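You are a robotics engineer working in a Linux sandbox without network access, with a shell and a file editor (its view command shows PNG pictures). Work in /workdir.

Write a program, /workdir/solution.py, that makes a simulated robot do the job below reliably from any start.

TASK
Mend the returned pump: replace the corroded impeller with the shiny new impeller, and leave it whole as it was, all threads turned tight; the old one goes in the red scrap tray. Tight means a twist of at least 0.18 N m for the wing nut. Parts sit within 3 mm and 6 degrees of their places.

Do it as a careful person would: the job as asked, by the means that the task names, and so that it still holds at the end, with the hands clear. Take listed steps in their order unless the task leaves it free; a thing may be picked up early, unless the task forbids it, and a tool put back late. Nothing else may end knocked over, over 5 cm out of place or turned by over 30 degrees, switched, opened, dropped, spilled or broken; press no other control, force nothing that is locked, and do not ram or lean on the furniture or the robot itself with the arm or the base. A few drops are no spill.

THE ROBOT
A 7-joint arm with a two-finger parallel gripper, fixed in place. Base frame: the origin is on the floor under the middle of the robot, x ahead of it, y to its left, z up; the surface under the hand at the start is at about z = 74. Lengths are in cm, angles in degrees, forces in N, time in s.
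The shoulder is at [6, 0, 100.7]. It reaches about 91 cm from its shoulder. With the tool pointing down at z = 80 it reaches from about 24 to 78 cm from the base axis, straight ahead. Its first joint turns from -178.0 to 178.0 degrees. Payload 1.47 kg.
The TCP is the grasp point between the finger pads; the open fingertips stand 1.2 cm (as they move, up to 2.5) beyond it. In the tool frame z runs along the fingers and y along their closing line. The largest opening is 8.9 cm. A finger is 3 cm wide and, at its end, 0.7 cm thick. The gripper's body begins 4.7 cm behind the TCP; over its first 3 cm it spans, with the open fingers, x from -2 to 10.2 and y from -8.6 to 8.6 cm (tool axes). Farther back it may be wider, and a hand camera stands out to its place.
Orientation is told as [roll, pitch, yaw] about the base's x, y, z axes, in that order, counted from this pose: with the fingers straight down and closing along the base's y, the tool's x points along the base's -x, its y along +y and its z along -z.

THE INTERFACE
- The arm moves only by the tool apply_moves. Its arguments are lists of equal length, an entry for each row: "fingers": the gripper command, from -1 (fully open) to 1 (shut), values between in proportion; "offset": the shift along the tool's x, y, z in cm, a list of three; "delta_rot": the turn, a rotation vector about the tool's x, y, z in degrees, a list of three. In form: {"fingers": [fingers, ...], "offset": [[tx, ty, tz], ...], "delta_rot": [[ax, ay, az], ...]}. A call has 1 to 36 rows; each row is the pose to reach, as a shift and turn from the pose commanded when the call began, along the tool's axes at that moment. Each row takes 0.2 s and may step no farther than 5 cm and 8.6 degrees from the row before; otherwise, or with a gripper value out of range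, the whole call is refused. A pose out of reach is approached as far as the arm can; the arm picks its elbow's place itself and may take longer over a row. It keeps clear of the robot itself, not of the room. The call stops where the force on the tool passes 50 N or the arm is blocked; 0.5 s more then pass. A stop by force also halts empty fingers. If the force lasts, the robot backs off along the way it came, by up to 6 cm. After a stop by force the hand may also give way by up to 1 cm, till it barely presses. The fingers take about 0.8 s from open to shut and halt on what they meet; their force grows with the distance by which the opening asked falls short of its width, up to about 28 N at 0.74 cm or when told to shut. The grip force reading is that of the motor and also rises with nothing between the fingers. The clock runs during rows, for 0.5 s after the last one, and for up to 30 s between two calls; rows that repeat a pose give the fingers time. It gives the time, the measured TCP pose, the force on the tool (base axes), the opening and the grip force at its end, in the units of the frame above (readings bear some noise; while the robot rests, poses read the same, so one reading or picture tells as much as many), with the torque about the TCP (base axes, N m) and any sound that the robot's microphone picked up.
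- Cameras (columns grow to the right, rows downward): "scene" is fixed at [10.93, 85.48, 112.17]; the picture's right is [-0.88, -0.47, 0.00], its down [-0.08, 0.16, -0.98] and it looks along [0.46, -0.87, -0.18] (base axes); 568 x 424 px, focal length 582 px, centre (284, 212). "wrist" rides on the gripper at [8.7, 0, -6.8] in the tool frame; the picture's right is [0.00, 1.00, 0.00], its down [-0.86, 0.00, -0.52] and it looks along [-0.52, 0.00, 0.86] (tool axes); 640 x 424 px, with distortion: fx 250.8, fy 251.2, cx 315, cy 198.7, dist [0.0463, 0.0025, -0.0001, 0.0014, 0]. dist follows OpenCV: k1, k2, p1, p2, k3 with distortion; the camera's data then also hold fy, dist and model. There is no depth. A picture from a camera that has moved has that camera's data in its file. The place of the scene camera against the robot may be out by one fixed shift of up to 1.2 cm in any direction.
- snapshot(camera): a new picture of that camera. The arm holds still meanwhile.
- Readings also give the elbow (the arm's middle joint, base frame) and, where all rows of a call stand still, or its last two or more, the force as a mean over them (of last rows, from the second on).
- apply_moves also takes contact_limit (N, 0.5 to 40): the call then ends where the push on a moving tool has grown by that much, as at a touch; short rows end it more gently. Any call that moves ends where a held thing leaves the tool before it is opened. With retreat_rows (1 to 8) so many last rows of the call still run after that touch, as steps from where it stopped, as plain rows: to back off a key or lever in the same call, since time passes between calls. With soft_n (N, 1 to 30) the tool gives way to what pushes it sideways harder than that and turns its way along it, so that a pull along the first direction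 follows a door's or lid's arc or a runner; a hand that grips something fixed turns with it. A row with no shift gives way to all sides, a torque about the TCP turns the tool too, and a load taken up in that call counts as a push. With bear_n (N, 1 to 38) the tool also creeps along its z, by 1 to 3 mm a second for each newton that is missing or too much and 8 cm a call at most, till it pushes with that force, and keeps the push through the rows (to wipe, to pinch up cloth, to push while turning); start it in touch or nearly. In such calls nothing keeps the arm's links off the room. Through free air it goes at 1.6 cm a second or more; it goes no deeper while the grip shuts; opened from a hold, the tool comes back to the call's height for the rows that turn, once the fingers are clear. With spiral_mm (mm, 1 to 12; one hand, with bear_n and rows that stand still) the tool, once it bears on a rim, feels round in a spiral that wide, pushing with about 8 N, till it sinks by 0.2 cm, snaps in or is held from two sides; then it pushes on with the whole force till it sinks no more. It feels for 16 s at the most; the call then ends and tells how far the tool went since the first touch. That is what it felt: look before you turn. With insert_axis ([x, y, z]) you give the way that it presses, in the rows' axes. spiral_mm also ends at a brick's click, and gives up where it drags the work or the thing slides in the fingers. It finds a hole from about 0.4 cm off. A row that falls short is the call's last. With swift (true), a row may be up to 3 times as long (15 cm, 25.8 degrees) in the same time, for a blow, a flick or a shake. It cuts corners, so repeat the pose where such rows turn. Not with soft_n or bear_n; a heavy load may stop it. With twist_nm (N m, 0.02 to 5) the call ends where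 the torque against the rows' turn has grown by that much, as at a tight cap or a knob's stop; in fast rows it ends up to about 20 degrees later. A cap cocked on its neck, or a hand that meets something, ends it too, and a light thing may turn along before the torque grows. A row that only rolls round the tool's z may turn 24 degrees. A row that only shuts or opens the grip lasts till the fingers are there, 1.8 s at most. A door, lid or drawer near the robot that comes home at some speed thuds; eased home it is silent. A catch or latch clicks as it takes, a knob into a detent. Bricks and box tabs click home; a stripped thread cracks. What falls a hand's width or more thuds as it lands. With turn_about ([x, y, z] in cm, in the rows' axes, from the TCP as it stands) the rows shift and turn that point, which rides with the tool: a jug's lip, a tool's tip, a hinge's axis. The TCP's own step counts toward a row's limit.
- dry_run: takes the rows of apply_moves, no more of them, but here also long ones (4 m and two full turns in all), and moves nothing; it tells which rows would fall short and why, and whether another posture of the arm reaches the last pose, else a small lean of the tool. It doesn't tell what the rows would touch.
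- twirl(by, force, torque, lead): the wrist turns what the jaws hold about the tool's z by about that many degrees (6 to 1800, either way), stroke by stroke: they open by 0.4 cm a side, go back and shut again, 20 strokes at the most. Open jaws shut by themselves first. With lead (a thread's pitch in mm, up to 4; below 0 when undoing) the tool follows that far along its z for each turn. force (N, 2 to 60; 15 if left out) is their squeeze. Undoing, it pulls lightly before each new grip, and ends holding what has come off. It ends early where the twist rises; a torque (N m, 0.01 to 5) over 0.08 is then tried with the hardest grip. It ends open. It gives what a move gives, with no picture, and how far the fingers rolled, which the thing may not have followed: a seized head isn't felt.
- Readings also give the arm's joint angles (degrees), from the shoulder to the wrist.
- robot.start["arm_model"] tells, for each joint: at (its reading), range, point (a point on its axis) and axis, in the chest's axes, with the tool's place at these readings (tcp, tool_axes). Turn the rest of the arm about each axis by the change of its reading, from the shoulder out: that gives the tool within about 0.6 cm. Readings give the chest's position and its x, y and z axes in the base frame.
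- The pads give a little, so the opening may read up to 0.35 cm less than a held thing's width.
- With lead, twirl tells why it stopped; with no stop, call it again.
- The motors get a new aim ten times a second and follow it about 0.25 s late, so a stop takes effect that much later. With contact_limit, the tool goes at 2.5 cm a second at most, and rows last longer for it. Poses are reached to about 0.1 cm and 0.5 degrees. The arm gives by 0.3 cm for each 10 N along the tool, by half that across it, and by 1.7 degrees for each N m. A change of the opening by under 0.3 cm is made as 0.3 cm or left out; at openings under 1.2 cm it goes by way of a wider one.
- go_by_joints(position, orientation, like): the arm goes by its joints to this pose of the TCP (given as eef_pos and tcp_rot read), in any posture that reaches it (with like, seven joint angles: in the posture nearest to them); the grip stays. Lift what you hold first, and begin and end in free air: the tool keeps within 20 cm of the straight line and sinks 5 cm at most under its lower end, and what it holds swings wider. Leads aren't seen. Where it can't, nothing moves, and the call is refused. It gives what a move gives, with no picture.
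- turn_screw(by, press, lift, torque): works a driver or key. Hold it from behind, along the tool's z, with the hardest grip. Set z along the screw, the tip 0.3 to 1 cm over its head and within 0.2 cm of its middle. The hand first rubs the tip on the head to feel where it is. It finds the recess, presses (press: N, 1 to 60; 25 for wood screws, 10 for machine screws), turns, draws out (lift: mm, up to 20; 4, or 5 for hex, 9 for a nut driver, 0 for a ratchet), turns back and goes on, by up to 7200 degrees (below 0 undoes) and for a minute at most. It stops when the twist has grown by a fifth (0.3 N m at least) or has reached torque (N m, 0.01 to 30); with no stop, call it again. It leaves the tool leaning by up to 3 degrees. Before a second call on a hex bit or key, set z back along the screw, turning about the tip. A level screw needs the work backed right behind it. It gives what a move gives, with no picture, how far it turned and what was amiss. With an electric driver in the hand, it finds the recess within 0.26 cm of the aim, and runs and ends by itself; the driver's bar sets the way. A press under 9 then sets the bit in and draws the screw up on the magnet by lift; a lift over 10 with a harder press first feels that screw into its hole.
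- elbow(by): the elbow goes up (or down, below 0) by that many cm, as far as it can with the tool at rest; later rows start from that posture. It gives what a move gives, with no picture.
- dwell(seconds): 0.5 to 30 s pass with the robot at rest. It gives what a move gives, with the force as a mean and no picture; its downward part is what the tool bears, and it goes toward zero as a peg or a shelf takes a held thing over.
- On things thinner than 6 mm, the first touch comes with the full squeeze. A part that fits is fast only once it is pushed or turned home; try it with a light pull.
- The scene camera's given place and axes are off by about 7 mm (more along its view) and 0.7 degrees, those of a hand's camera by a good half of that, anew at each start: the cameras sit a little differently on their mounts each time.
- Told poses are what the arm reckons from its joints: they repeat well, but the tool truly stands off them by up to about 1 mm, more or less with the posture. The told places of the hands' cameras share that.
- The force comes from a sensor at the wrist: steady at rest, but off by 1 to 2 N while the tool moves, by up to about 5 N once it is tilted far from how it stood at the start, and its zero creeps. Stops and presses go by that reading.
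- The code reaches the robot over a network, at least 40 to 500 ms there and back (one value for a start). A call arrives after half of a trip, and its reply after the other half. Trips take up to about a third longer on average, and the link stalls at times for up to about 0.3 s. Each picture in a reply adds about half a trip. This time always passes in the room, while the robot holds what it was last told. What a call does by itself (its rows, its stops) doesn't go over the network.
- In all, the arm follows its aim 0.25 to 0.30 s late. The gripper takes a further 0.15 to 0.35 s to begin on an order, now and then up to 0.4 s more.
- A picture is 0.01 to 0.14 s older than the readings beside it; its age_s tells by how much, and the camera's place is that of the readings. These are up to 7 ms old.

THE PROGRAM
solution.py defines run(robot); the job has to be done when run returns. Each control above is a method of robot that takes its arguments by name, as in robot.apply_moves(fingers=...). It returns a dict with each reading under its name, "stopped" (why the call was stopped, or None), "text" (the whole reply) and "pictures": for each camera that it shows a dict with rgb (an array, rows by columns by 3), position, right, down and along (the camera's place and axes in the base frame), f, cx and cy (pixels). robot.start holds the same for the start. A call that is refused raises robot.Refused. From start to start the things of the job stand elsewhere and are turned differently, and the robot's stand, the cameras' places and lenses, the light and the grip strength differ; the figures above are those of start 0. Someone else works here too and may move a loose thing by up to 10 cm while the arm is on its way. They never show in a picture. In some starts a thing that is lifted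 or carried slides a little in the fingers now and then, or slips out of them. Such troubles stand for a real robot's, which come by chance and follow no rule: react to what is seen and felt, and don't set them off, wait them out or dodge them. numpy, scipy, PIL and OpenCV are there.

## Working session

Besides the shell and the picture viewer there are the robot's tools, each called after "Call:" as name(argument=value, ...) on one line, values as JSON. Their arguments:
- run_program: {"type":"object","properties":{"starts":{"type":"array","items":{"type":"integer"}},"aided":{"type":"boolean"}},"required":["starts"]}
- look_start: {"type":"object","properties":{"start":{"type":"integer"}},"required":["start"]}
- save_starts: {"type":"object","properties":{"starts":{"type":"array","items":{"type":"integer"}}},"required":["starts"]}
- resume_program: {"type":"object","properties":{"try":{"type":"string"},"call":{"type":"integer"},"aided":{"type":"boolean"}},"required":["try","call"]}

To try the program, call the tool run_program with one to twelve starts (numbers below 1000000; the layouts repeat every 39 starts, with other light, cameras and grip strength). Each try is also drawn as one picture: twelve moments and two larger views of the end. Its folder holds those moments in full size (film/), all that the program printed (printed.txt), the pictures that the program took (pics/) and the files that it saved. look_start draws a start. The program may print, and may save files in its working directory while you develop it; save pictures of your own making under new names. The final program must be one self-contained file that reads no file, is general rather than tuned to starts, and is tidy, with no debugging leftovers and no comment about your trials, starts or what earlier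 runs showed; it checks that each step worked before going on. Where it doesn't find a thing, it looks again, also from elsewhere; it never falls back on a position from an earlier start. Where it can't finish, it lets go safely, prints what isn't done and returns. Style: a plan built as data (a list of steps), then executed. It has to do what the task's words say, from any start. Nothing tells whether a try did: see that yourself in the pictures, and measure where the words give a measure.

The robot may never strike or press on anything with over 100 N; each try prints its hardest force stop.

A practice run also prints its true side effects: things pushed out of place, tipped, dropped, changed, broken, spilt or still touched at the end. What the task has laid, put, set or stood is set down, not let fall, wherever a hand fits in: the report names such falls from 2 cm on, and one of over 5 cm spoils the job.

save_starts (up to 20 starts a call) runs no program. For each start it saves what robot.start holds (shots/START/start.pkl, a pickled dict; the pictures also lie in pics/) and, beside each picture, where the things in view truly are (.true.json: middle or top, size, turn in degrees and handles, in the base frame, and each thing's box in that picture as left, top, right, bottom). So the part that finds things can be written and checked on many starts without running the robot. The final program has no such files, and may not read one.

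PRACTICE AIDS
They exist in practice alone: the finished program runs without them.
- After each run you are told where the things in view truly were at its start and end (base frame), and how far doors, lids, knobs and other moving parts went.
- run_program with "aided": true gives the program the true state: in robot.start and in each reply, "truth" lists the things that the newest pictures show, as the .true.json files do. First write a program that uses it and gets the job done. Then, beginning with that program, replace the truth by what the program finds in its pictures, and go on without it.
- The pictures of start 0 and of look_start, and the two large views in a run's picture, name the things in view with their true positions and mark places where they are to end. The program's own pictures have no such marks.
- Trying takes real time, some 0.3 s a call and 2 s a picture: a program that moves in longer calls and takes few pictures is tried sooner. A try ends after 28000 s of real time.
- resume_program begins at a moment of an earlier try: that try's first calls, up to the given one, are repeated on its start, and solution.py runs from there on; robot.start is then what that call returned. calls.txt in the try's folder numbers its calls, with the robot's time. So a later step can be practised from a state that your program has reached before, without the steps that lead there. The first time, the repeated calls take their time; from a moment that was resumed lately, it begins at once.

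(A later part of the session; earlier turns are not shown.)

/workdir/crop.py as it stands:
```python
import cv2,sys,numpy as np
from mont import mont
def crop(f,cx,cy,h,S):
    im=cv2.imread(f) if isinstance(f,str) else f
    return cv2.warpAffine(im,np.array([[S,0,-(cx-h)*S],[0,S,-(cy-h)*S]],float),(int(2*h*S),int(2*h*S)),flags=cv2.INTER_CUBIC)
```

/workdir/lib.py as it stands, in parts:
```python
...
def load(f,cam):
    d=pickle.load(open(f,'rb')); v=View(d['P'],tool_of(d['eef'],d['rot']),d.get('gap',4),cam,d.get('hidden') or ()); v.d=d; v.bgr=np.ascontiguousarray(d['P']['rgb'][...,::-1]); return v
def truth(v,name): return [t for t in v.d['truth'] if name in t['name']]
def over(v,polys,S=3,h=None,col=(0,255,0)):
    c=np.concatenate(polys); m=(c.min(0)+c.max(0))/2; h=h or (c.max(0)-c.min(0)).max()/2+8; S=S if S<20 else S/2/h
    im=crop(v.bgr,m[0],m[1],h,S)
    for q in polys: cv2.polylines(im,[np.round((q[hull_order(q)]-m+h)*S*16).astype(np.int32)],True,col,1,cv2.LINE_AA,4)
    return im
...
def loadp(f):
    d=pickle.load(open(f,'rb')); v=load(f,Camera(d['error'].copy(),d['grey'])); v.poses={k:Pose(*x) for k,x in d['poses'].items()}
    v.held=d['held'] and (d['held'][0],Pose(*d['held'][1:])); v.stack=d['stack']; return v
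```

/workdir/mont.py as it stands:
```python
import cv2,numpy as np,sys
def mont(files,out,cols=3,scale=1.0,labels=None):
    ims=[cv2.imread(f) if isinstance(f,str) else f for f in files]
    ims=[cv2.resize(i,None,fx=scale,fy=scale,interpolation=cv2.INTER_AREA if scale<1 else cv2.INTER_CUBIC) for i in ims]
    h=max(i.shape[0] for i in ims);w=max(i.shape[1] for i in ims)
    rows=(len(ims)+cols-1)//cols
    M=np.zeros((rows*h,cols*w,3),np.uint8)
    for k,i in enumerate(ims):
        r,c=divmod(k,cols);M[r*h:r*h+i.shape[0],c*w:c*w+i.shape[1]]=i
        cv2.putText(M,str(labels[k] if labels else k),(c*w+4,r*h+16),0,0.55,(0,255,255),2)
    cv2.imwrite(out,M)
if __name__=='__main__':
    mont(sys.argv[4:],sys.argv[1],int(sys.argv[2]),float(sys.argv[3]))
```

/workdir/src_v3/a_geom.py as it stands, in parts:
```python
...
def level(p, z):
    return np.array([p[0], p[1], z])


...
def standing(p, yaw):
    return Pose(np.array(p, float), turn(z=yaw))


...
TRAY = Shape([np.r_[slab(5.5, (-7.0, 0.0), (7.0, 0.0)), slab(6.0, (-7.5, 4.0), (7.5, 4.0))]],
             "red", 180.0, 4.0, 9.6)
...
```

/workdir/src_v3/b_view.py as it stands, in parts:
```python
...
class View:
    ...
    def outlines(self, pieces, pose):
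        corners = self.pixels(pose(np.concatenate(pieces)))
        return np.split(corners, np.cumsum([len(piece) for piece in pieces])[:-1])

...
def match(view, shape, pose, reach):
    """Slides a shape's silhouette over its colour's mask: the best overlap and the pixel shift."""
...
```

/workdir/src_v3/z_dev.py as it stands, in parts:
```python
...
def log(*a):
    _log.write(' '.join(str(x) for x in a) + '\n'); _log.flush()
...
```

View /workdir/v/a.png

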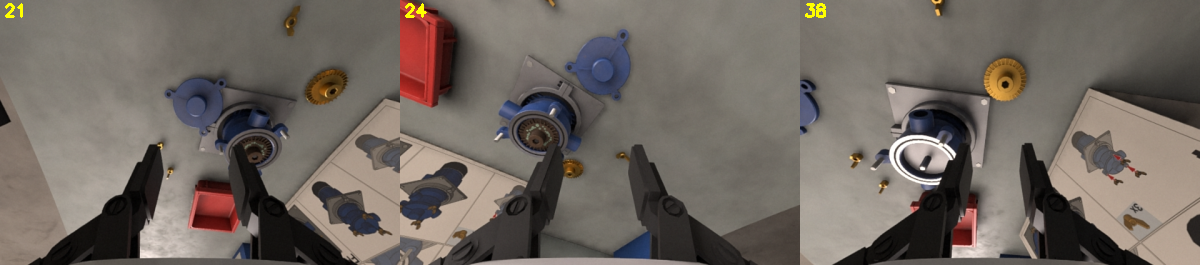

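```bash
cd /workdir; python3 - <<'E'
import glob,re,collections,numpy as np
S=collections.defaultdict(list)
for f in glob.glob('runs/0[12][72]_start*/log.txt'):
    if '012_' in f or '027' in f: continue
    cur=None; top=''
    for l in open(f):
        if l.startswith('> '): top=l.split()[1]
        m=re.match(r'>+ (examine|measure) (\w+)',l)
        if m: cur=(m.group(1),m.group(2),top if m.group(2)=='scrap' else ''); last=None
        m=re.match(r'<+ (fit_part|rated) \[([\d.]+)',l)
        if m and cur and (m.group(1)=='fit_part')==(cur[0]=='examine'): last=float(m.group(2))
        m=re.match(r'<+ (examine|measure) (True|False)',l)
        if m and cur: S[cur+(m.group(2),)].append(last if last is not None else -1); cur=None
        m=re.match(r'<+ calibrate',l)
for k in sorted(S): v=np.array(S[k]); print(k,len(v),np.round(np.sort(v)[:5],2),np.median(v),np.round(np.sort(v)[-3:],2))
E
python3 - <<'E'
from lib import *
import re
ims=[]
for run in ('022_start19','022_start12'):
    fs=[f for f in sorted(glob.glob(f'runs/{run}/p*.pkl')) if (d:=pickle.load(open(f,'rb')))['sought']=='scrap tray' and d['stack'][-1]=='examine']
    for f in fs[-2:]:
        v=loadp(f); T=truth(v,'red scrap')[0]; P=standing(level(T['centre'],74.0),T['yaw']); im=over(v,v.outlines(TRAY.pieces,P),S=330); ims.append(im)
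mont(ims,'v/a.png',4)
E
```

```text
('examine', 'corroded', '', 'True') 23 [0.79 0.79 0.8  0.81 0.81] 0.82 [0.84 0.84 0.85]
('examine', 'cover', '', 'True') 27 [0.9  0.93 0.93 0.94 0.94] 0.97 [0.99 0.99 0.99]
('examine', 'new', '', 'False') 3 [-1 -1 -1] -1.0 [-1 -1 -1]
('examine', 'new', '', 'True') 48 [0.94 0.95 0.96 0.96 0.96] 0.97 [0.98 0.99 0.99]
('examine', 'scrap', 'carry', 'False') 4 [0.53 0.54 0.54 0.55] 0.54 [0.54 0.54 0.55]
('examine', 'scrap', 'carry', 'True') 44 [0.55 0.55 0.56 0.56 0.56] 0.635 [0.76 0.77 0.79]
('examine', 'scrap', 'locate', 'False') 2 [0.53 0.54] 0.535 [0.53 0.54]
('examine', 'scrap', 'locate', 'True') 32 [0.56 0.56 0.57 0.58 0.59] 0.635 [0.7  0.71 0.75]
('examine', 'wing', '', 'True') 122 [0.8  0.8  0.81 0.81 0.81] 0.87 [0.92 0.92 0.94]
('measure', 'cover', '', 'False') 1 [0.2] 0.2 [0.2]
('measure', 'cover', '', 'True') 49 [0.9  0.9  0.92 0.93 0.93] 0.97 [0.99 0.99 0.99]
('measure', 'new', '', 'True') 24 [0.88 0.88 0.89 0.89 0.91] 0.935 [0.96 0.97 0.97]
('measure', 'scrap', 'carry', 'False') 8 [0.34 0.43 0.53 0.54 0.59] 0.565 [0.64 0.68 0.7 ]
('measure', 'scrap', 'carry', 'True') 3 [0.73 0.77 0.8 ] 0.77 [0.73 0.77 0.8 ]
('measure', 'wing', '', 'False') 20 [0. 0. 0. 0. 0.] 0.44 [0.47 0.48 0.48]
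('measure', 'wing', '', 'True') 174 [0.53 0.81 0.81 0.82 0.82] 0.92 [0.96 0.96 0.98]
```

View /workdir/v/a.png

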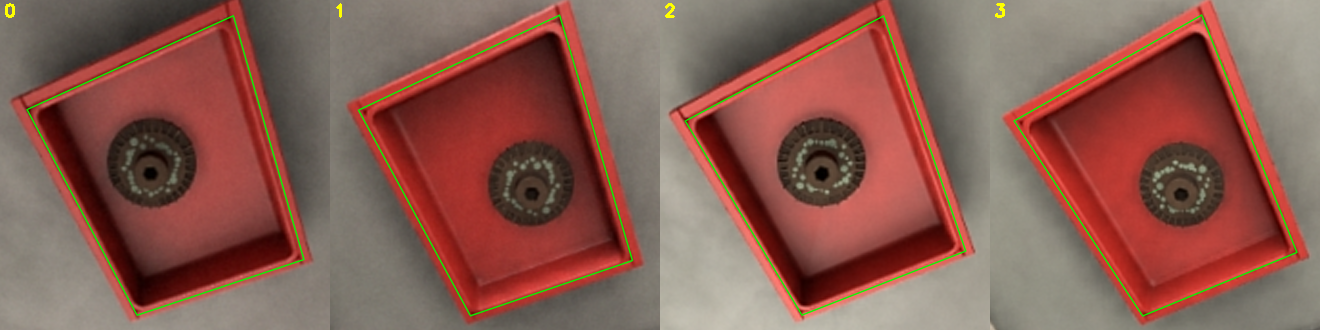

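```bash
cd /workdir && wc -l src/*.py && cat src/a_geom.py src/b_view.py
```

```text
  285 src/a_geom.py
  297 src/b_view.py
  120 src/c_bench.py
  106 src/d_arm.py
  649 src/e_job.py
   67 src/z_dev.py
 1524 total
"""Mend a pump: open it, swap the corroded impeller for the new one, close it again.

Lengths are in cm, angles in degrees, forces in N. Heights of parts count from the bench.
"""
from contextlib import suppress
from dataclasses import dataclass, field
from itertools import product

import cv2
import numpy as np
from scipy.optimize import least_squares
from scipy.spatial.transform import Rotation

# The robot.
START_SURFACE = 74.0
SHOULDER = np.array([6.0, 0.0, 100.7])
ARM_LENGTH, HAND_LENGTH, WRIST_OFFSET = 63.6, 24.7, 7.6
WIDEST, FINGERTIP, CAMERA_OFFSET = 8.9, 2.5, 8.7
WRIST_RANGE = 160.0
LEANS = (0, -8, 8, -16, 16, -24, 24)     # above 0, the camera's side of the hand goes up
LEAN_RANGE = (-24.0, 90.0)
STEEP = 45.0                             # at a greater lean the hand has no room on the bench
TRAVEL_HEIGHT, SURVEY_HEIGHT = 15.5, 32.0
ATTEMPTS = 14

# The pump.
STUD_RADIUS, STUD_TOP, PITCH = 5.3, 9.2, 0.1
NUT_SEAT, COVER_SEAT, IMPELLER_SEAT = 8.2, 7.6, 6.7
PILOT_DEPTH, SHAFT_LENGTH = 0.4, 1.7
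HALF_TURNS = 12            # from the thread's start to the nut's seat
TIGHTENING_TWIST = 0.35    # N m, well over the 0.18 that counts as tight

UP = np.array([0.0, 0.0, 1.0])
POINTING_DOWN = np.diag([-1.0, 1.0, -1.0])


class Failure(Exception):
    """A step that cannot be finished."""


class Setback(Failure):
    """A mishap after which the step can be tried afresh."""


# ---------------------------------------------------------------- geometry

def turn(x=0.0, y=0.0, z=0.0):
    return Rotation.from_rotvec([x, y, z], degrees=True).as_matrix()


def turn_vector(R):
    return Rotation.from_matrix(R).as_rotvec(degrees=True)


def wrap(angle, period=360.0):
    return (angle + period / 2) % period - period / 2


def bearing(v):
    return np.degrees(np.arctan2(v[1], v[0]))


def heading(angle):
    return np.array([np.cos(np.radians(angle)), np.sin(np.radians(angle)), 0.0])


def level(p, z):
    return np.array([p[0], p[1], z])


def apart(p, q):
    return float(np.hypot(p[0] - q[0], p[1] - q[1]))


@dataclass
class Pose:
    p: np.ndarray
    R: np.ndarray

    def __call__(self, points):
        return points @ self.R.T + self.p

    def __matmul__(self, other):
        return Pose(self(other.p), self.R @ other.R)

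    def inverse(self):
        return Pose(-self.p @ self.R, self.R.T)

    def shifted(self, by):
        return Pose(self.p + by, self.R)

    def raised(self, by):
        return self.shifted(by * UP)

    def backed(self, by):
        return self.shifted(-by * self.R[:, 2])

    def turned(self, about_vertical):
        return Pose(self.p, turn(z=about_vertical) @ self.R)

    @property
    def yaw(self):
        return bearing(self.R[:, 1]) - 90.0

    @property
    def tilt(self):
        return np.degrees(np.arccos(np.clip(self.R[2, 2], -1, 1)))


def angle_between(a, b):
    return np.degrees(np.arccos(np.clip((np.sum(a.R * b.R) - 1) / 2, -1, 1)))


def standing(p, yaw):
    return Pose(np.array(p, float), turn(z=yaw))


def tool_at(p, yaw, lean=0.0):
    """The tool pointing down, its camera looking towards yaw, leaning about its closing line."""
    return Pose(np.array(p, float), turn(z=yaw) @ POINTING_DOWN @ turn(y=lean))


def wrist_angle(tool):
    return wrap(180.0 + bearing(tool.p) - tool.yaw)


def tool_with_wrist(p, angle):
    return tool_at(p, 180.0 + bearing(p) - angle)


def reach_margin(tool):
    back = tool.p - HAND_LENGTH * tool.R[:, 2] - SHOULDER
    along = back @ tool.R[:, 2]
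    across = np.sqrt(back @ back - along ** 2)
    return ARM_LENGTH - np.hypot(along, across - WRIST_OFFSET)


def within_reach(tool):
    """The tool pose, drawn in towards the robot as far as the arm needs."""
    while reach_margin(tool) < 0:
        tool = tool.shifted(-0.2 * heading(bearing(tool.p)))
    return tool


def lathe(*profile, at=(0.0, 0.0), sides=24):
    """Corners of a convex body of revolution, given as (radius, height) pairs."""
    a = np.arange(sides) * 2 * np.pi / sides
    grow = 2 / (1 + np.cos(np.pi / sides)) if sides > 6 else 1.0
    return np.concatenate([np.c_[at[0] + grow * r * np.cos(a), at[1] + grow * r * np.sin(a),
                                 np.full(sides, z)] for r, z in profile])


def slab(half, *profile):
    """Corners of a convex plate in the xz plane."""
    return np.array([[x, y, z] for x, z in profile for y in (-half, half)])


def cylinder_round(corners):
    """The upright cylinder round a piece: x, y, radius, top."""
    middle = (corners.min(0) + corners.max(0))[:2] / 2
    return [*middle, np.linalg.norm(corners[:, :2] - middle, axis=1).max(), corners[:, 2].max()]


@dataclass(eq=False)
class Shape:
    """A part as convex pieces, with the origin in the middle of its underside."""
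    pieces: list
    colour: str
    period: float              # it looks the same after this turn
    height: float
    radius: float
    grip_height: float = 0.0   # of the TCP over the underside
    grip_width: float = 0.0
    opening: float = 0.0
    spans: list = field(default_factory=list)   # other grasps: closing line, its height, width, place on the pads
    marks: list = field(default_factory=list)   # outlines that show inside its silhouette

    @property
    def middle(self):
        return self.height / 2 * UP

    def lowest(self, pose):
        return pose(np.concatenate(self.pieces))[:, 2].min()


WING = slab(0.165, (0.6, 0.14), (1.58, 0.97), (1.59, 1.79), (1.11, 1.89), (0.5, 1.03))
LUG = [lathe((0.79, 0.05), (0.79, 0.6), at=(STUD_RADIUS, 0.0), sides=16),
       slab(0.6, (4.0, 0.05), (5.0, 0.05), (5.0, 0.6), (4.0, 0.6))]
IMPELLER_PIECES = [lathe((2.2, 0.0), (2.93, 0.33), (2.94, 0.54), (2.2, 0.85), sides=36),
                   lathe((1.09, 0.8), (1.09, 2.1), (1.0, 2.2))]
BORE = lathe((0.49, 2.18), sides=6)
ACROSS_RIM = [(heading(a), 0.45, 5.9, 0) for a in range(0, 180, 10)]

NUT = Shape([lathe((0.645, 0.0), (0.68, 0.84), (0.58, 0.94), sides=16), WING, WING * [-1, 1, 1]],
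            "brass", 180.0, 1.8, 1.6, 3.5, 0.33, 2.2,
            [(heading(0), 1.38, 3.2, off) for off in (0, -1, 1)] + [(UP, 0.94, 1.85, 0)])
COVER = Shape([lathe((4.39, 0.05), (4.39, 0.53), sides=36), lathe((1.69, 0.5), (1.69, 2.3), (1.5, 2.5))]
              + [piece @ turn(z=a).T for a in (0, 120, 240) for piece in LUG],
              "blue", 120.0, 2.5, 6.1, 3.6, 3.39, 5.2)
NEW_IMPELLER = Shape(IMPELLER_PIECES, "brass", 60.0, 2.2, 2.95, 3.5, 2.21, 3.8, ACROSS_RIM, [BORE])
OLD_IMPELLER = Shape(IMPELLER_PIECES, "brown", 60.0, 2.2, 2.95, 3.5, 2.21, 3.6, ACROSS_RIM, [BORE])
TRAY = Shape([np.r_[slab(5.5, (-7.0, 0.0), (7.0, 0.0)), slab(6.0, (-7.5, 4.0), (7.5, 4.0))]],
             "red", 180.0, 4.0, 9.6)
TRAY_RIM = [lathe((0.5, TRAY.height), at=at, sides=4) for t in np.linspace(-1, 1, 13) for side in (-1, 1)
            for at in ((7.2 * t, 5.7 * side), (7.2 * side, 5.7 * t))]
TRAY_FLOOR = 0.4
ROUND_THE_WINGS = 3.8      # the opening at which the fingers turn round a nut

# The pump's body, bounded whichever way its plate, clamp and ports point.
HOUSING = lathe((4.6, 1.0), (6.3, 4.0), (6.3, 7.2))
PUMP_PIECES = [lathe((9.0, 0.8)), lathe((5.7, 1.6)), HOUSING, lathe((4.6, COVER_SEAT))] + [
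    lathe((0.8, STUD_TOP), at=STUD_RADIUS * heading(a)) for a in (0, 120, 240)]


def finger_pieces(gap):
    """The two fingers with their links, in the tool frame, at an opening."""
    y = gap / 2
    tip = np.array([[x, y + dy, z] for x in (-1.5, 1.5)
                    for dy, z in ((0, 2.55), (0.75, 2.55), (0, -1.6), (1.4, 1.3), (1.4, -1.6))])
    link = np.array([[x, dy, z] for x in (-1.9, 1.9)
                     for dy, z in ((y + 0.1, -0.9), (y + 1.6, -0.9), (y + 3.4, -4.7), (0.4, -4.7))])
    return [tip, link, tip * [1, -1, 1], link * [1, -1, 1]]


def hand_points(gap):
    """Points all through the fingers, the hand, its camera and the wrist, in the tool frame."""
    y = gap / 2
    layers = ((FINGERTIP, -1.5, 1.5, y + 0.8), (1.0, -1.5, 1.5, y + 1.4), (-0.9, -1.7, 1.7, y + 1.8),
              (-2.5, -1.9, 1.9, y + 4.2), (-4.7, -2.0, 2.0, max(5.0, y + 4.2)), (-4.7, 6.6, 10.4, 2.0),
              (-7.7, -6.0, -3.0, 2.0), (-8.0, -3.0, 7.0, 5.4), (-15.0, -5.0, 5.0, 5.5), (-27.0, -7.0, 7.0, 7.0))
    return np.array([[x, side, z] for z, back, front, half in layers
                     for x in np.linspace(back, front, 4) for side in np.linspace(-half, half, 7)])


# ---------------------------------------------------------------- grasps

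@dataclass
class Grasp:
    tool: Pose
    width: float
    opening: float
    doubt: float        # a cost; above 0 the grasp is good for moving the part, not for fitting it
    deep: bool = False  # the fingertips go down to what the part lies on


def top_grasps(shape, pose):
    """Grasps of a nut by its wings' faces, of the cover by its knob, of an impeller by its hub."""
    ways = (product((0, 180), LEANS, (0, -1.2, 1.2), (0, -15, 15)) if shape is NUT
            else product(range(0, 360, 15), LEANS, [0], [0]))
    for yaw, lean, off, sway in ways:
        clearance = min(shape.radius / 2, 1.5) * np.tan(np.radians(abs(lean)))
        tips = Pose((shape.grip_height - FINGERTIP + clearance) * UP, turn(x=sway))
        tool = pose @ tips @ tool_at(np.zeros(3), yaw, lean) @ standing([-off, 0.0, -FINGERTIP], 0.0)
        makeshift = pose.tilt > 1 or (shape is NUT and any((lean, off, sway)))
        if off * lean >= 0:
            yield Grasp(tool, shape.grip_width, shape.opening, 2.0 * makeshift + abs(off))


def span_grasps(shape, pose):
    """Grasps across the whole part, for when it has fallen over or is hemmed in."""
    floor = shape.lowest(pose)
    for (line, height, width, off), side, lean in product(shape.spans, (90, -90), LEANS):
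        line, middle = pose.R @ line, pose(height * UP)
        tool = tool_at(np.zeros(3), bearing(line) + side, lean)
        tool = tool.shifted(middle - tool(np.array([off, 0.0, FINGERTIP - 0.7])))
        tool = tool.raised(max(0.0, floor - tool(np.array([-1.5 * np.sign(lean), 0.0, FINGERTIP]))[2]))
        pads_end = floor + (1.1 + off * np.sign(lean)) * np.sin(np.radians(abs(lean)))
        too_high = max(0.0, pads_end + 0.2 - middle[2] + abs(line[2]) * width / 2)
        if abs(line[2]) < 0.6 and too_high < 0.5:
            yield Grasp(tool, width, width + 1.4, 6.0 + off + 25 * too_high + 15 * abs(line[2]), deep=True)


def grasps(shape, pose):
    return [*top_grasps(shape, pose), *span_grasps(shape, pose)]


def tilt_at(lean, hold):
    return (tool_at(np.zeros(3), 0.0, lean) @ hold).tilt


def righting_lean(hold):
    """The hand's lean at which a part, held in this pose, comes to stand; 0 if there is none."""
    x, _, z = hold.R[:, 2]
    lean = np.clip(np.degrees(np.arctan2(x, -z)), *LEAN_RANGE)
    return lean if tilt_at(lean, hold) < 40.0 else 0.0


# ---------------------------------------------------------------- pictures

@dataclass
class Camera:
    """What has been learnt about the wrist camera: its error on the mount, the bench's colour."""
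    error: np.ndarray = field(default_factory=lambda: np.zeros(6))
    grey: np.ndarray = None


def hull_order(points):
    return cv2.convexHull(points.astype(np.float32), returnPoints=False).ravel()


def paint(polygons, shape, corner=(0, 0)):
    image = np.zeros(shape, np.uint8)
    for q in polygons:
        q = np.clip(q[hull_order(q)] - corner, -2000, 2000)
        cv2.fillConvexPoly(image, np.round(q * 16).astype(np.int32), 1, cv2.LINE_8, 4)
    return image


def disc(radius):
    size = 2 * int(round(radius)) + 1
    return cv2.getStructuringElement(cv2.MORPH_ELLIPSE, (size, size))


def sample(image, uv, how=cv2.INTER_LINEAR):
    uv = np.clip(uv, -1e4, 1e4).astype(np.float32)
    return cv2.remap(image, uv[..., 0], uv[..., 1], how)


class View:
    """A picture of the wrist camera, with its projection and its colour masks."""

    def __init__(self, picture, tool, gap, camera, hidden=()):
        self.camera, self.tool = camera, tool
        self.focal = np.array([picture["f"], picture.get("fy", picture["f"])])
        self.centre = np.array([picture["cx"], picture["cy"]])
        self.dist = np.array(picture.get("dist", np.zeros(5)), float)
        axes = np.c_[picture["right"], picture["down"], picture["along"]]
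        self.told = Pose(np.array(picture["position"], float), Rotation.from_matrix(axes).as_matrix())
        self.size = picture["rgb"].shape[:2]

        in_front = [tool(piece) for piece in finger_pieces(gap)] + [
            piece for piece in hidden if ((piece - self.told.p) @ self.told.R[:, 2]).min() > 1.0]
        covered = paint([self.pixels(piece) for piece in in_front], self.size)
        covered[-36:] = 1
        self.open = 1 - cv2.dilate(covered, disc(4 if camera.error.any() else 14))

        rgb = picture["rgb"].astype(np.float32)
        if camera.grey is None:
            camera.grey = np.median(rgb[self.open > 0], axis=0)
        r, g, b = np.moveaxis(rgb * (110.0 / camera.grey).astype(np.float32), 2, 0)
        self.light = (r + g + b) / 3
        self.channels = np.dstack([self.light / 2, r - b, g - (r + b) / 2])
        warm, yellow = (r - b) / (r + b + 12), (g - b) / (g + b + 12)
        masks = {"brass": (np.minimum(yellow, 0.7 * warm) > 0.11) & (yellow > 0.4 * warm),
                 "brown": (warm > 0.1) & (yellow > 0.1 * warm) & (yellow < 0.55 * warm),
                 "blue": warm < -0.12,
                 "red": (warm > 0.17) & (yellow < 0.15 * warm)}
        self.mask = {name: (mask * self.open).astype(np.float32) for name, mask in masks.items()}
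        self.tint = np.hypot(warm, yellow)

    @property
    def pose(self):
        error = self.camera.error
        return self.told @ Pose(error[3:], turn(*error[:3]))

    def pixels(self, points):
        pose = self.pose
        q = (points - pose.p) @ pose.R
        flat = q[..., :2] / np.maximum(q[..., 2:], 1e-3)
        x, y = flat[..., 0], flat[..., 1]
        rr = np.minimum(x * x + y * y, 9.0)
        k1, k2, p1, p2, k3 = self.dist
        k = 1 + rr * (k1 + rr * (k2 + rr * k3))
        bent = np.stack([x * k + 2 * p1 * x * y + p2 * (rr + 2 * x * x),
                         y * k + 2 * p2 * x * y + p1 * (rr + 2 * y * y)], -1)
        return bent * self.focal + self.centre

    def outlines(self, pieces, pose):
        corners = self.pixels(pose(np.concatenate(pieces)))
        return np.split(corners, np.cumsum([len(piece) for piece in pieces])[:-1])

    def ray(self, uv):
        K = np.array([[self.focal[0], 0, self.centre[0]], [0, self.focal[1], self.centre[1]], [0, 0, 1]])
        x, y = cv2.undistortPoints(np.array([[uv]], float), K, self.dist).ravel()
        return self.pose.R @ [x, y, 1.0]

    def point_at(self, uv, z):
        origin, ray = self.pose.p, self.ray(uv)
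        return origin + ray * (z - origin[2]) / min(ray[2], -0.05)

    def scale_at(self, p):
        """Pixels for each cm at a point."""
        pose = self.pose
        return self.focal[0] / max((p - pose.p) @ pose.R[:, 2], 1.0)


def grid(middle, half, cell):
    """Points of a level square, rows along y and columns along x."""
    steps = np.arange(-round(half / cell), round(half / cell) + 1) * cell
    x, y = np.meshgrid(middle[0] + steps, middle[1] + steps)
    return np.dstack([x, y, np.full_like(x, middle[2])])


def match(view, shape, pose, reach):
    """Slides a shape's silhouette over its colour's mask: the best overlap and the pixel shift."""
    polygons = view.outlines(shape.pieces, pose)
    corners = np.concatenate(polygons)
    rim = max(2, round(0.25 * view.scale_at(pose.p)))
    low, high = corners.min(0).astype(int) - rim - 1, corners.max(0).astype(int) + rim + 2
    if (high < 0).any() or (low > view.size[::-1]).any() or (high - low).max() > 400:
        return 0.0, np.zeros(2)
    inside = paint(polygons, tuple(high - low)[::-1], low).astype(np.float32)
    around = cv2.dilate(inside, disc(rim)) - inside
    reach = int(np.ceil(reach))
    window = tuple(high - low + 2 * reach)
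    crop = np.float32([[1, 0, reach - low[0]], [0, 1, reach - low[1]]])
    colour = cv2.warpAffine(view.mask[shape.colour], crop, window)
    visible = cv2.warpAffine(view.open.astype(np.float32), crop, window)
    hit = cv2.matchTemplate(colour, inside, cv2.TM_CCORR)
    spill = cv2.matchTemplate(colour, around, cv2.TM_CCORR)
    seen = np.maximum(cv2.matchTemplate(visible, inside, cv2.TM_CCORR), 0.6 * inside.sum())
    _, score, _, at = cv2.minMaxLoc(hit / (seen + spill + 1))
    return score, np.array(at, float) - reach


def depth_inside(polygons, points):
    depth = np.full(len(points), -1e9)
    for q in polygons:
        q = q[hull_order(q)]
        side = np.roll(q, -1, 0) - q
        normal = np.c_[side[:, 1], -side[:, 0]] / np.maximum(np.hypot(*side.T), 1e-9)[:, None]
        depth = np.maximum(depth, ((q * normal).sum(1) - points @ normal.T).min(1))
    return depth


class Edges:
    """Points along the outline of some polygons, each paired with the nearest edge in a picture."""

    def __init__(self, view, polygons, reach):
        corners = np.concatenate(polygons)
        first, second, share, offset = [], [], [], 0
        for i, q in enumerate(polygons):
            a = hull_order(q)
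            b = np.roll(a, -1)
            length = np.r_[0, np.cumsum(np.hypot(*(q[b] - q[a]).T))]
            along = np.linspace(0, length[-1], int(min(length[-1] / 1.5, 120)), endpoint=False)
            k = np.searchsorted(length, along, "right") - 1
            t = ((along - length[k]) / np.diff(length)[k])[:, None]
            free = depth_inside(polygons[:i] + polygons[i + 1:], q[a[k]] * (1 - t) + q[b[k]] * t) < -0.7
            first.append(offset + a[k][free])
            second.append(offset + b[k][free])
            share.append(t[free])
            offset += len(q)
        self.first, self.second, self.share = map(np.concatenate, (first, second, share))
        side = corners[self.second] - corners[self.first]
        self.normal = np.c_[side[:, 1], -side[:, 0]] / np.hypot(*side.T)[:, None]
        points = self.points(polygons)

        steps = np.arange(-reach - 0.75, reach + 0.76, 0.25)
        lines = points[:, None] + self.normal[:, None] * steps[None, :, None]
        self.visible = sample(view.open, lines, cv2.INTER_NEAREST).all(1)
        profile = sample(view.channels, lines, cv2.INTER_CUBIC)
        slope = np.linalg.norm(profile[:, 4:] - profile[:, :-4], axis=2)
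        before, here, after = slope[:, :-2], slope[:, 1:-1], slope[:, 2:]
        merit = np.sqrt(here) * np.exp(-0.5 * (steps[3:-3] / reach) ** 2) * ((here > before) & (here >= after))
        best = np.arange(len(points)), merit.argmax(1)
        bend = np.minimum(before[best] - 2 * here[best] + after[best], -1e-6)
        shift = steps[3:-3][best[1]] + np.clip(0.125 * (before[best] - after[best]) / bend, -0.25, 0.25)
        self.found = self.visible & (merit[best] > 2)
        self.target = points + self.normal * shift[:, None]

    def points(self, polygons):
        corners = np.concatenate(polygons)
        return corners[self.first] * (1 - self.share) + corners[self.second] * self.share

    def misses(self, polygons):
        return ((self.points(polygons) - self.target) * self.normal).sum(1)[self.found]


def align(model, start, stiffness, reaches=(3.0, 2.0, 1.5)):
    """Fits model(x), a list of (view, polygons), to the pictures' edges.

    Gives x and the share of the visible outline that lies on an edge.
    """
    x = start = np.array(start, float)
    for reach in reaches:
        edges = [Edges(view, polygons, reach) for view, polygons in model(x)]

        def misses(x):
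            return np.concatenate([e.misses(polygons) for e, (_, polygons) in zip(edges, model(x))])

        x = least_squares(lambda x: np.r_[misses(x), (x - start) * stiffness], x,
                          loss="cauchy", f_scale=reach / 4, max_nfev=25, ftol=1e-4).x
    return x, (np.abs(misses(x)) < 0.8).sum() / max(sum(e.visible.sum() for e in edges), 20)


def refine(views, shape, pose, freedom=(0, 1, 5), reaches=(3.0, 2.0, 1.5)):
    """Fits the chosen ones of a part's x, y, z and three turns to its edges in some views."""
    freedom = list(freedom)

    def posed(x):
        change = np.zeros(6)
        change[freedom] = x
        return Pose(pose.p + change[:3], turn(*change[3:]) @ pose.R)

    def model(x):
        at = posed(x)
        return [(view, view.outlines(pieces, at)) for view in views
                for pieces in [shape.pieces] + [[mark] for mark in shape.marks]]

    stiffness = np.array([0.5, 0.5, 0.5, 0.02, 0.02, 0.02])[freedom]
    x, quality = align(model, np.zeros(len(freedom)), stiffness, reaches)
    return posed(x), quality


def hexagon_yaw(view, middle, bright=False):
    """Direction of a corner of the dark (or bright) hexagon round a point."""
    points = grid(middle, 0.9, 0.025)
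    image = cv2.GaussianBlur(sample(view.light, view.pixels(points), cv2.INTER_CUBIC), (0, 0), 1.0)
    slope = cv2.Sobel(image, cv2.CV_32F, 1, 0) + 1j * cv2.Sobel(image, cv2.CV_32F, 0, 1)
    offset = (points[..., 0] - middle[0]) + 1j * (points[..., 1] - middle[1])
    weight = np.abs(slope) ** 2 * np.exp(-0.5 * ((np.abs(offset) - (0.32 if bright else 0.45)) / 0.14) ** 2)
    weight *= np.cos(np.angle(slope) - np.angle(offset)) * (-1 if bright else 1) > 0.7
    sixfold = (weight * np.exp(6j * np.angle(slope))).sum()
    return wrap(np.degrees(np.angle(sixfold)) / 6 + 30.0, 60.0)


def pump_candidates(views, middle, half):
    """Places where a blue disc has three brass spots round it, best first."""
    cell = 0.4
    points = grid(middle + (NUT_SEAT + 1.0) * UP, half, cell)
    angles = np.arange(0, 120, 6.0)
    score = np.ones((len(angles),) + points.shape[:2], np.float32)
    for view in views:
        uv = view.pixels(points)
        hidden = 1 - view.open.astype(np.float32)
        blue = sample(view.mask["blue"] + 0.3 * hidden, uv)
        brass = cv2.GaussianBlur(sample(view.mask["brass"] + 0.05 * hidden, uv), (0, 0), 0.7 / cell)
        core, wide = disc(3.6 / cell).astype(np.float32), disc(11 / cell).astype(np.float32)
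        filled = cv2.filter2D(blue, -1, core / core.sum())
        alone = 1 - cv2.filter2D(blue, -1, wide / wide.sum())
        for i, angle in enumerate(angles):
            spots = [cv2.warpAffine(brass, np.c_[np.eye(2), -STUD_RADIUS / cell * heading(angle + a)[:2]],
                                    brass.shape[::-1]) for a in (0, 120, 240)]
            score[i] *= filled ** 2 * alone * np.prod(np.clip(spots, 0, 0.4) / 0.4, axis=0) ** 0.5
    best = score.max(0) ** (1 / len(views))
    for _ in range(3):
        row, column = np.unravel_index(best.argmax(), best.shape)
        if best[row, column] > 0.1:
            yield standing(level(points[row, column], middle[2]), angles[score[:, row, column].argmax()])
        cv2.circle(best, (int(column), int(row)), int(10 / cell), 0.0, -1)


def stud(pump, k, height=0.0):
    return pump.p + STUD_RADIUS * heading(pump.yaw + 120.0 * k) + height * UP


def calibrate(views, pump, camera):
    """Fits the pump's place, its nuts' turns and the camera's error to views from several sides."""
    def nut_at(x, k):
        return standing(stud(standing(level(x, pump.p[2]), x[2]), k, NUT_SEAT), x[3 + k])

    x = np.r_[pump.p[:2], pump.yaw, np.zeros(3), camera.error]
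    for reach in (1.8, 0.6):
        sightings = []
        for k in range(3):
            trials = {yaw: [match(view, NUT, standing(nut_at(x, k).p, yaw), reach * view.scale_at(nut_at(x, k).p))
                            for view in views] for yaw in range(0, 180, 10)}
            x[3 + k] = max(trials, key=lambda yaw: sum(score for score, _ in trials[yaw]))
            sightings += [(view, k, view.pixels(nut_at(x, k).p + UP) + shift)
                          for view, (score, shift) in zip(views, trials[x[3 + k]]) if score > 0.4]
        if len(sightings) < 7:
            return None, None

        def misses(y):
            camera.error = y[6:]
            return np.concatenate([view.pixels(nut_at(y, k).p + UP) - uv for view, k, uv in sightings]
                                  + [y[6:], y[3:6] - x[3:6]])

        x = least_squares(misses, x, loss="soft_l1").x
        x = least_squares(misses, x, loss="cauchy").x
        camera.error = x[6:]

    def model(y):
        camera.error = y[6:]
        return [(view, view.outlines(NUT.pieces, nut_at(y, k))) for view in views for k in range(3)]

    x, quality = align(model, x, np.r_[np.full(6, 0.01), np.ones(6)])
    camera.error = x[6:]
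    if quality < 0.5:
        return None, None
    return standing(level(x, pump.p[2]), x[2]), [nut_at(x, k) for k in range(3)]
```

```bash
cd /workdir && cat src/c_bench.py src/d_arm.py
```

```text
def crossing(views, pixels):
    """The point nearest to the rays through a pixel of each view, and how far it misses them."""
    rays = [view.ray(uv) for view, uv in zip(views, pixels)]
    across = [np.eye(3) - np.outer(ray, ray) / (ray @ ray) for ray in rays]
    point = np.linalg.solve(sum(across), sum(a @ view.pose.p for a, view in zip(across, views)))
    return point, max(np.linalg.norm(a @ (point - view.pose.p)) for a, view in zip(across, views))


def patches(view, shape, bench):
    """The middles of the patches that have a shape's colour and about its size."""
    mask = cv2.morphologyEx(view.mask[shape.colour], cv2.MORPH_CLOSE, disc(2)).astype(np.uint8)
    _, _, stats, centres = cv2.connectedComponentsWithStats(mask)
    for stat, centre in zip(stats[1:], centres[1:]):
        if stat[cv2.CC_STAT_AREA] > 15:
            pose = standing(level(view.point_at(centre, bench + shape.height / 2), bench), 0.0)
            area = paint(view.outlines(shape.pieces, pose), view.size).sum()
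            if 0.2 * area < stat[cv2.CC_STAT_AREA] < 6 * area:
                yield centre


def upright_attitudes(shape):
    return [turn(z=a) for a in ([0.0] if shape.marks else np.arange(0, shape.period, 7.5))]


def fallen_attitudes(shape):
    spins = [0.0] if shape.marks else np.arange(0, shape.period, 30.0)
    return [turn(*(tilt * heading(way))) @ turn(z=spin) for tilt in range(0, 181, 20) for spin in spins
            for way in np.linspace(0, 360, 1 + int(16 * np.sin(np.radians(tilt))), endpoint=False)]


def best_matches(views, shape, middle, attitudes, reach):
    """The attitudes in which a shape near a point covers its colour, best first.

    Each comes as its score, itself and the pixel of the shape's middle in each view.
    """
    trials = []
    for R in attitudes:
        pose = Pose(middle - R @ shape.middle, R)
        scores, shifts = zip(*(match(view, shape, pose, reach * view.scale_at(middle)) for view in views))
        trials.append((np.mean(scores), R, [view.pixels(middle) + shift for view, shift in zip(views, shifts)]))
    return sorted(trials, key=lambda trial: -trial[0])


def rated(views, shape, pose, freedom):
    """A pose refined by the edges, after a figure from 0 to 1 for how well it then fits."""
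    pose, quality = refine(views, shape, pose, freedom)
    overlap = np.mean([match(view, shape, pose, 1)[0] for view in views])
    return np.sqrt(quality * max(overlap, 0.0)), pose


def fit_part(views, shape, middle, bench):
    """A part's pose near a point, and how well it fits: standing on the bench, raised, or fallen."""
    yaw = () if shape.marks else (5,)
    flat = level(middle, bench + shape.height / 2)
    for reach in (0.7, 0.3):
        _, R, pixels = best_matches(views, shape, flat, upright_attitudes(shape), reach * shape.radius)[0]
        flat = np.mean([view.point_at(uv, flat[2]) for view, uv in zip(views, pixels)], axis=0)
    fits = [rated(views, shape, Pose(flat - shape.middle, R), (0, 1) + yaw)]
    if shape is TRAY or fits[0][0] > 0.85:
        return fits[0]

    for reach in (0.7, 0.3):
        _, R, pixels = best_matches(views, shape, middle, upright_attitudes(shape), reach * shape.radius)[0]
        middle = crossing(views, pixels)[0]
    fits.append(rated(views, shape, Pose(middle - shape.middle, R), (0, 1, 2) + yaw))
    if fits[1][0] < 0.85:
        for _, R, pixels in best_matches(views, shape, middle, fallen_attitudes(shape), 0.4 * shape.radius)[:8]:
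            fits.append(rated(views, shape, Pose(crossing(views, pixels)[0] - R @ shape.middle, R), range(6)))
    doubts = [0.0, 0.03] + [0.06] * 8
    return max(((fit - doubt, pose) for (fit, pose), doubt in zip(fits, doubts) if shape.lowest(pose) > bench - 0.5),
               key=lambda trial: trial[0])


class BenchMap:
    """Where the bench has been seen bare, and how far its free room reaches."""
    HALF, CELL = 50.0, 0.5

    def __init__(self, middle):
        self.middle = middle
        self.points = grid(middle, self.HALF, self.CELL)
        self.from_middle = self.distances_from(middle)
        self.bare = np.zeros(self.from_middle.shape, bool)
        self.low = self.from_middle < 12.0
        self.room = np.zeros(self.bare.shape, np.float32)

    def bare_in(self, view):
        light = cv2.GaussianBlur(np.log(view.light + 10), (0, 0), 1.2)
        slope = np.hypot(cv2.Sobel(light, cv2.CV_32F, 1, 0), cv2.Sobel(light, cv2.CV_32F, 0, 1)) / 8
        plain = (slope < 0.016) & (cv2.blur(view.tint, (5, 5)) < 0.075) & (view.open > 0)
        plain = cv2.morphologyEx(plain.astype(np.uint8), cv2.MORPH_OPEN, disc(3))
        labels = cv2.connectedComponents(plain, connectivity=4)[1].astype(np.float32)
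        labels = sample(labels, view.pixels(self.points), cv2.INTER_NEAREST).astype(int)
        seed = self.bare if self.bare.any() else np.abs(self.from_middle - 12.0) < 2.0
        share = np.bincount(labels[seed], minlength=labels.max() + 1) / np.maximum(np.bincount(labels.ravel()), 1)
        counts = np.bincount(labels[seed], minlength=labels.max() + 1)
        share[0] = counts[0] = 0
        return (labels > 0) & ((labels == counts.argmax()) | (share[labels] > 0.7))

    def add(self, view):
        self.bare |= self.bare_in(view)
        uv = view.pixels(self.points)
        self.low |= (sample(view.mask["red"], uv) > 0.5)
        region = cv2.morphologyEx((self.bare | self.low).astype(np.uint8), cv2.MORPH_CLOSE, disc(4))
        outlines = cv2.findContours(region, cv2.RETR_EXTERNAL, cv2.CHAIN_APPROX_SIMPLE)[0]
        region = cv2.drawContours(np.zeros_like(region), [max(outlines, key=cv2.contourArea)], 0, 1, -1)
        self.room = self.distances(region) - self.distances(1 - region)

    def distances(self, region):
        return cv2.distanceTransform(region.astype(np.uint8), cv2.DIST_L2, 5) * self.CELL

    def distances_from(self, p):
        return np.linalg.norm(self.points[..., :2] - p[:2], axis=2)

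    def room_at(self, points):
        """How far inside the free room the worst of some points lies."""
        cells = (np.atleast_2d(points)[:, :2] - self.middle[:2] + self.HALF) / self.CELL
        column, row = np.clip(np.round(cells).astype(int), 0, len(self.room) - 1).T
        return self.room[row, column].min()


# ---------------------------------------------------------------- the arm

class Arm:
    """Moves of the tool, given in the base frame."""

    def __init__(self, robot):
        self.robot, self.reading = robot, robot.start
        self.camera = Camera()
        self.pose = self.measured
        self.opening = self.gap

    @property
    def measured(self):
        R = Rotation.from_euler("xyz", self.reading["tcp_rot"], degrees=True).as_matrix()
        return Pose(np.array(self.reading["eef_pos"], float), R @ POINTING_DOWN)

    @property
    def gap(self):
        return self.reading["finger_gap"]

    @property
    def twist(self):
        return self.reading["wrist_torque"][2]

    def follow(self, poses, **guards):
        """Runs through poses, one a row. Tells whether a guard or a force stopped it."""
        fingers = float(np.clip(1 - 2 * self.opening / WIDEST, -1, 1))
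        for first in range(0, len(poses), 36):
            part = poses[first:first + 36]
            rows = [self.pose.inverse() @ pose for pose in part]
            self.reading = self.robot.apply_moves(
                fingers=[fingers] * len(rows), offset=[row.p.tolist() for row in rows],
                delta_rot=[turn_vector(row.R).tolist() for row in rows], **guards)
            stop, text = self.reading["stopped"] or "", self.reading["text"]
            if "row's line" in stop:
                way, gone = part[-1].p - self.pose.p, self.measured.p - self.pose.p
                share = np.clip(gone @ way / max(way @ way, 1e-9), 0, 1)
                self.pose = Pose(self.pose.p + share * way, part[int(share * (len(part) - 1))].R)
            elif stop or "bear_n" in guards or "out of reach" in text:
                self.pose = self.measured
            else:
                self.pose = part[-1]
            if "left the tool" in stop:
                raise Setback("a part slipped out of the fingers")
            if stop:
                return True
        return False

    def move(self, goal, step=3.0, rest=1, **guards):
        """A straight move, the wrist turning the way that keeps it inside its range."""
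        start = self.pose
        spin = wrap(bearing(goal.p) - bearing(start.p)) - (wrist_angle(goal) - wrist_angle(start))
        lean = turn_vector(start.R.T @ turn(z=-spin) @ goal.R)
        count = max(1, int(np.ceil(max(np.linalg.norm(goal.p - start.p) / step,
                                       (abs(spin) + np.linalg.norm(lean)) / 8.0))))
        shares = [(i + 1) / count for i in range(count)] + [1.0] * rest
        return self.follow([Pose(start.p + t * (goal.p - start.p), turn(z=t * spin) @ start.R @ turn(*(t * lean)))
                            for t in shares], **guards)

    def trim(self, goal):
        """In free air, takes out what the measured pose lacks of a goal."""
        if angle_between(self.measured, goal) > 0.8:
            self.pose = self.measured
            self.move(goal)
        if np.linalg.norm(self.measured.p - goal.p) > 0.07:
            self.pose = Pose(self.measured.p, self.pose.R)
            self.move(goal)

    def come_to_rest(self):
        self.follow([self.pose] * 2)
        self.pose = Pose(level(self.pose.p, self.measured.p[2]), self.pose.R)

    def lower(self, by, limit=2.5, step=0.12):
        """Goes down till it touches; tells whether it did."""
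        return self.move(self.pose.raised(-by), step=step, rest=0, contact_limit=limit)

    def roll(self, angle, **guards):
        """Turns the wrist, clockwise as seen from above."""
        count = max(1, int(np.ceil(abs(angle) / 22.5)))
        return self.follow([self.pose.turned(-angle * (i + 1) / count) for i in range(count)], **guards)

    def bear(self, force, **guards):
        return self.follow([self.pose] * 5, bear_n=force, insert_axis=(-UP @ self.pose.R).tolist(), **guards)

    def grip(self, opening):
        self.opening = opening
        self.follow([self.pose])

    def swing_to(self, goal):
        """Goes by the joints, into the posture with the elbow up."""
        angles = Rotation.from_matrix(goal.R @ POINTING_DOWN).as_euler("xyz", degrees=True)
        self.reading = self.robot.go_by_joints(
            position=goal.p.tolist(), orientation=angles.tolist(),
            like=[float(bearing(goal.p)), 20, 0, 90, 0, 70, float(wrist_angle(goal))])
        self.pose = self.measured if self.reading["stopped"] else goal
        self.follow([self.pose])

    def straighten(self):
        if abs(self.reading["joint angles"][2]) > 25:
            self.reading = self.robot.elbow(by=15)

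    def look(self, hidden=()):
        picture = self.robot.snapshot(camera="wrist")["pictures"]["wrist"]
        return View(picture, self.measured, self.gap, self.camera, hidden)
```

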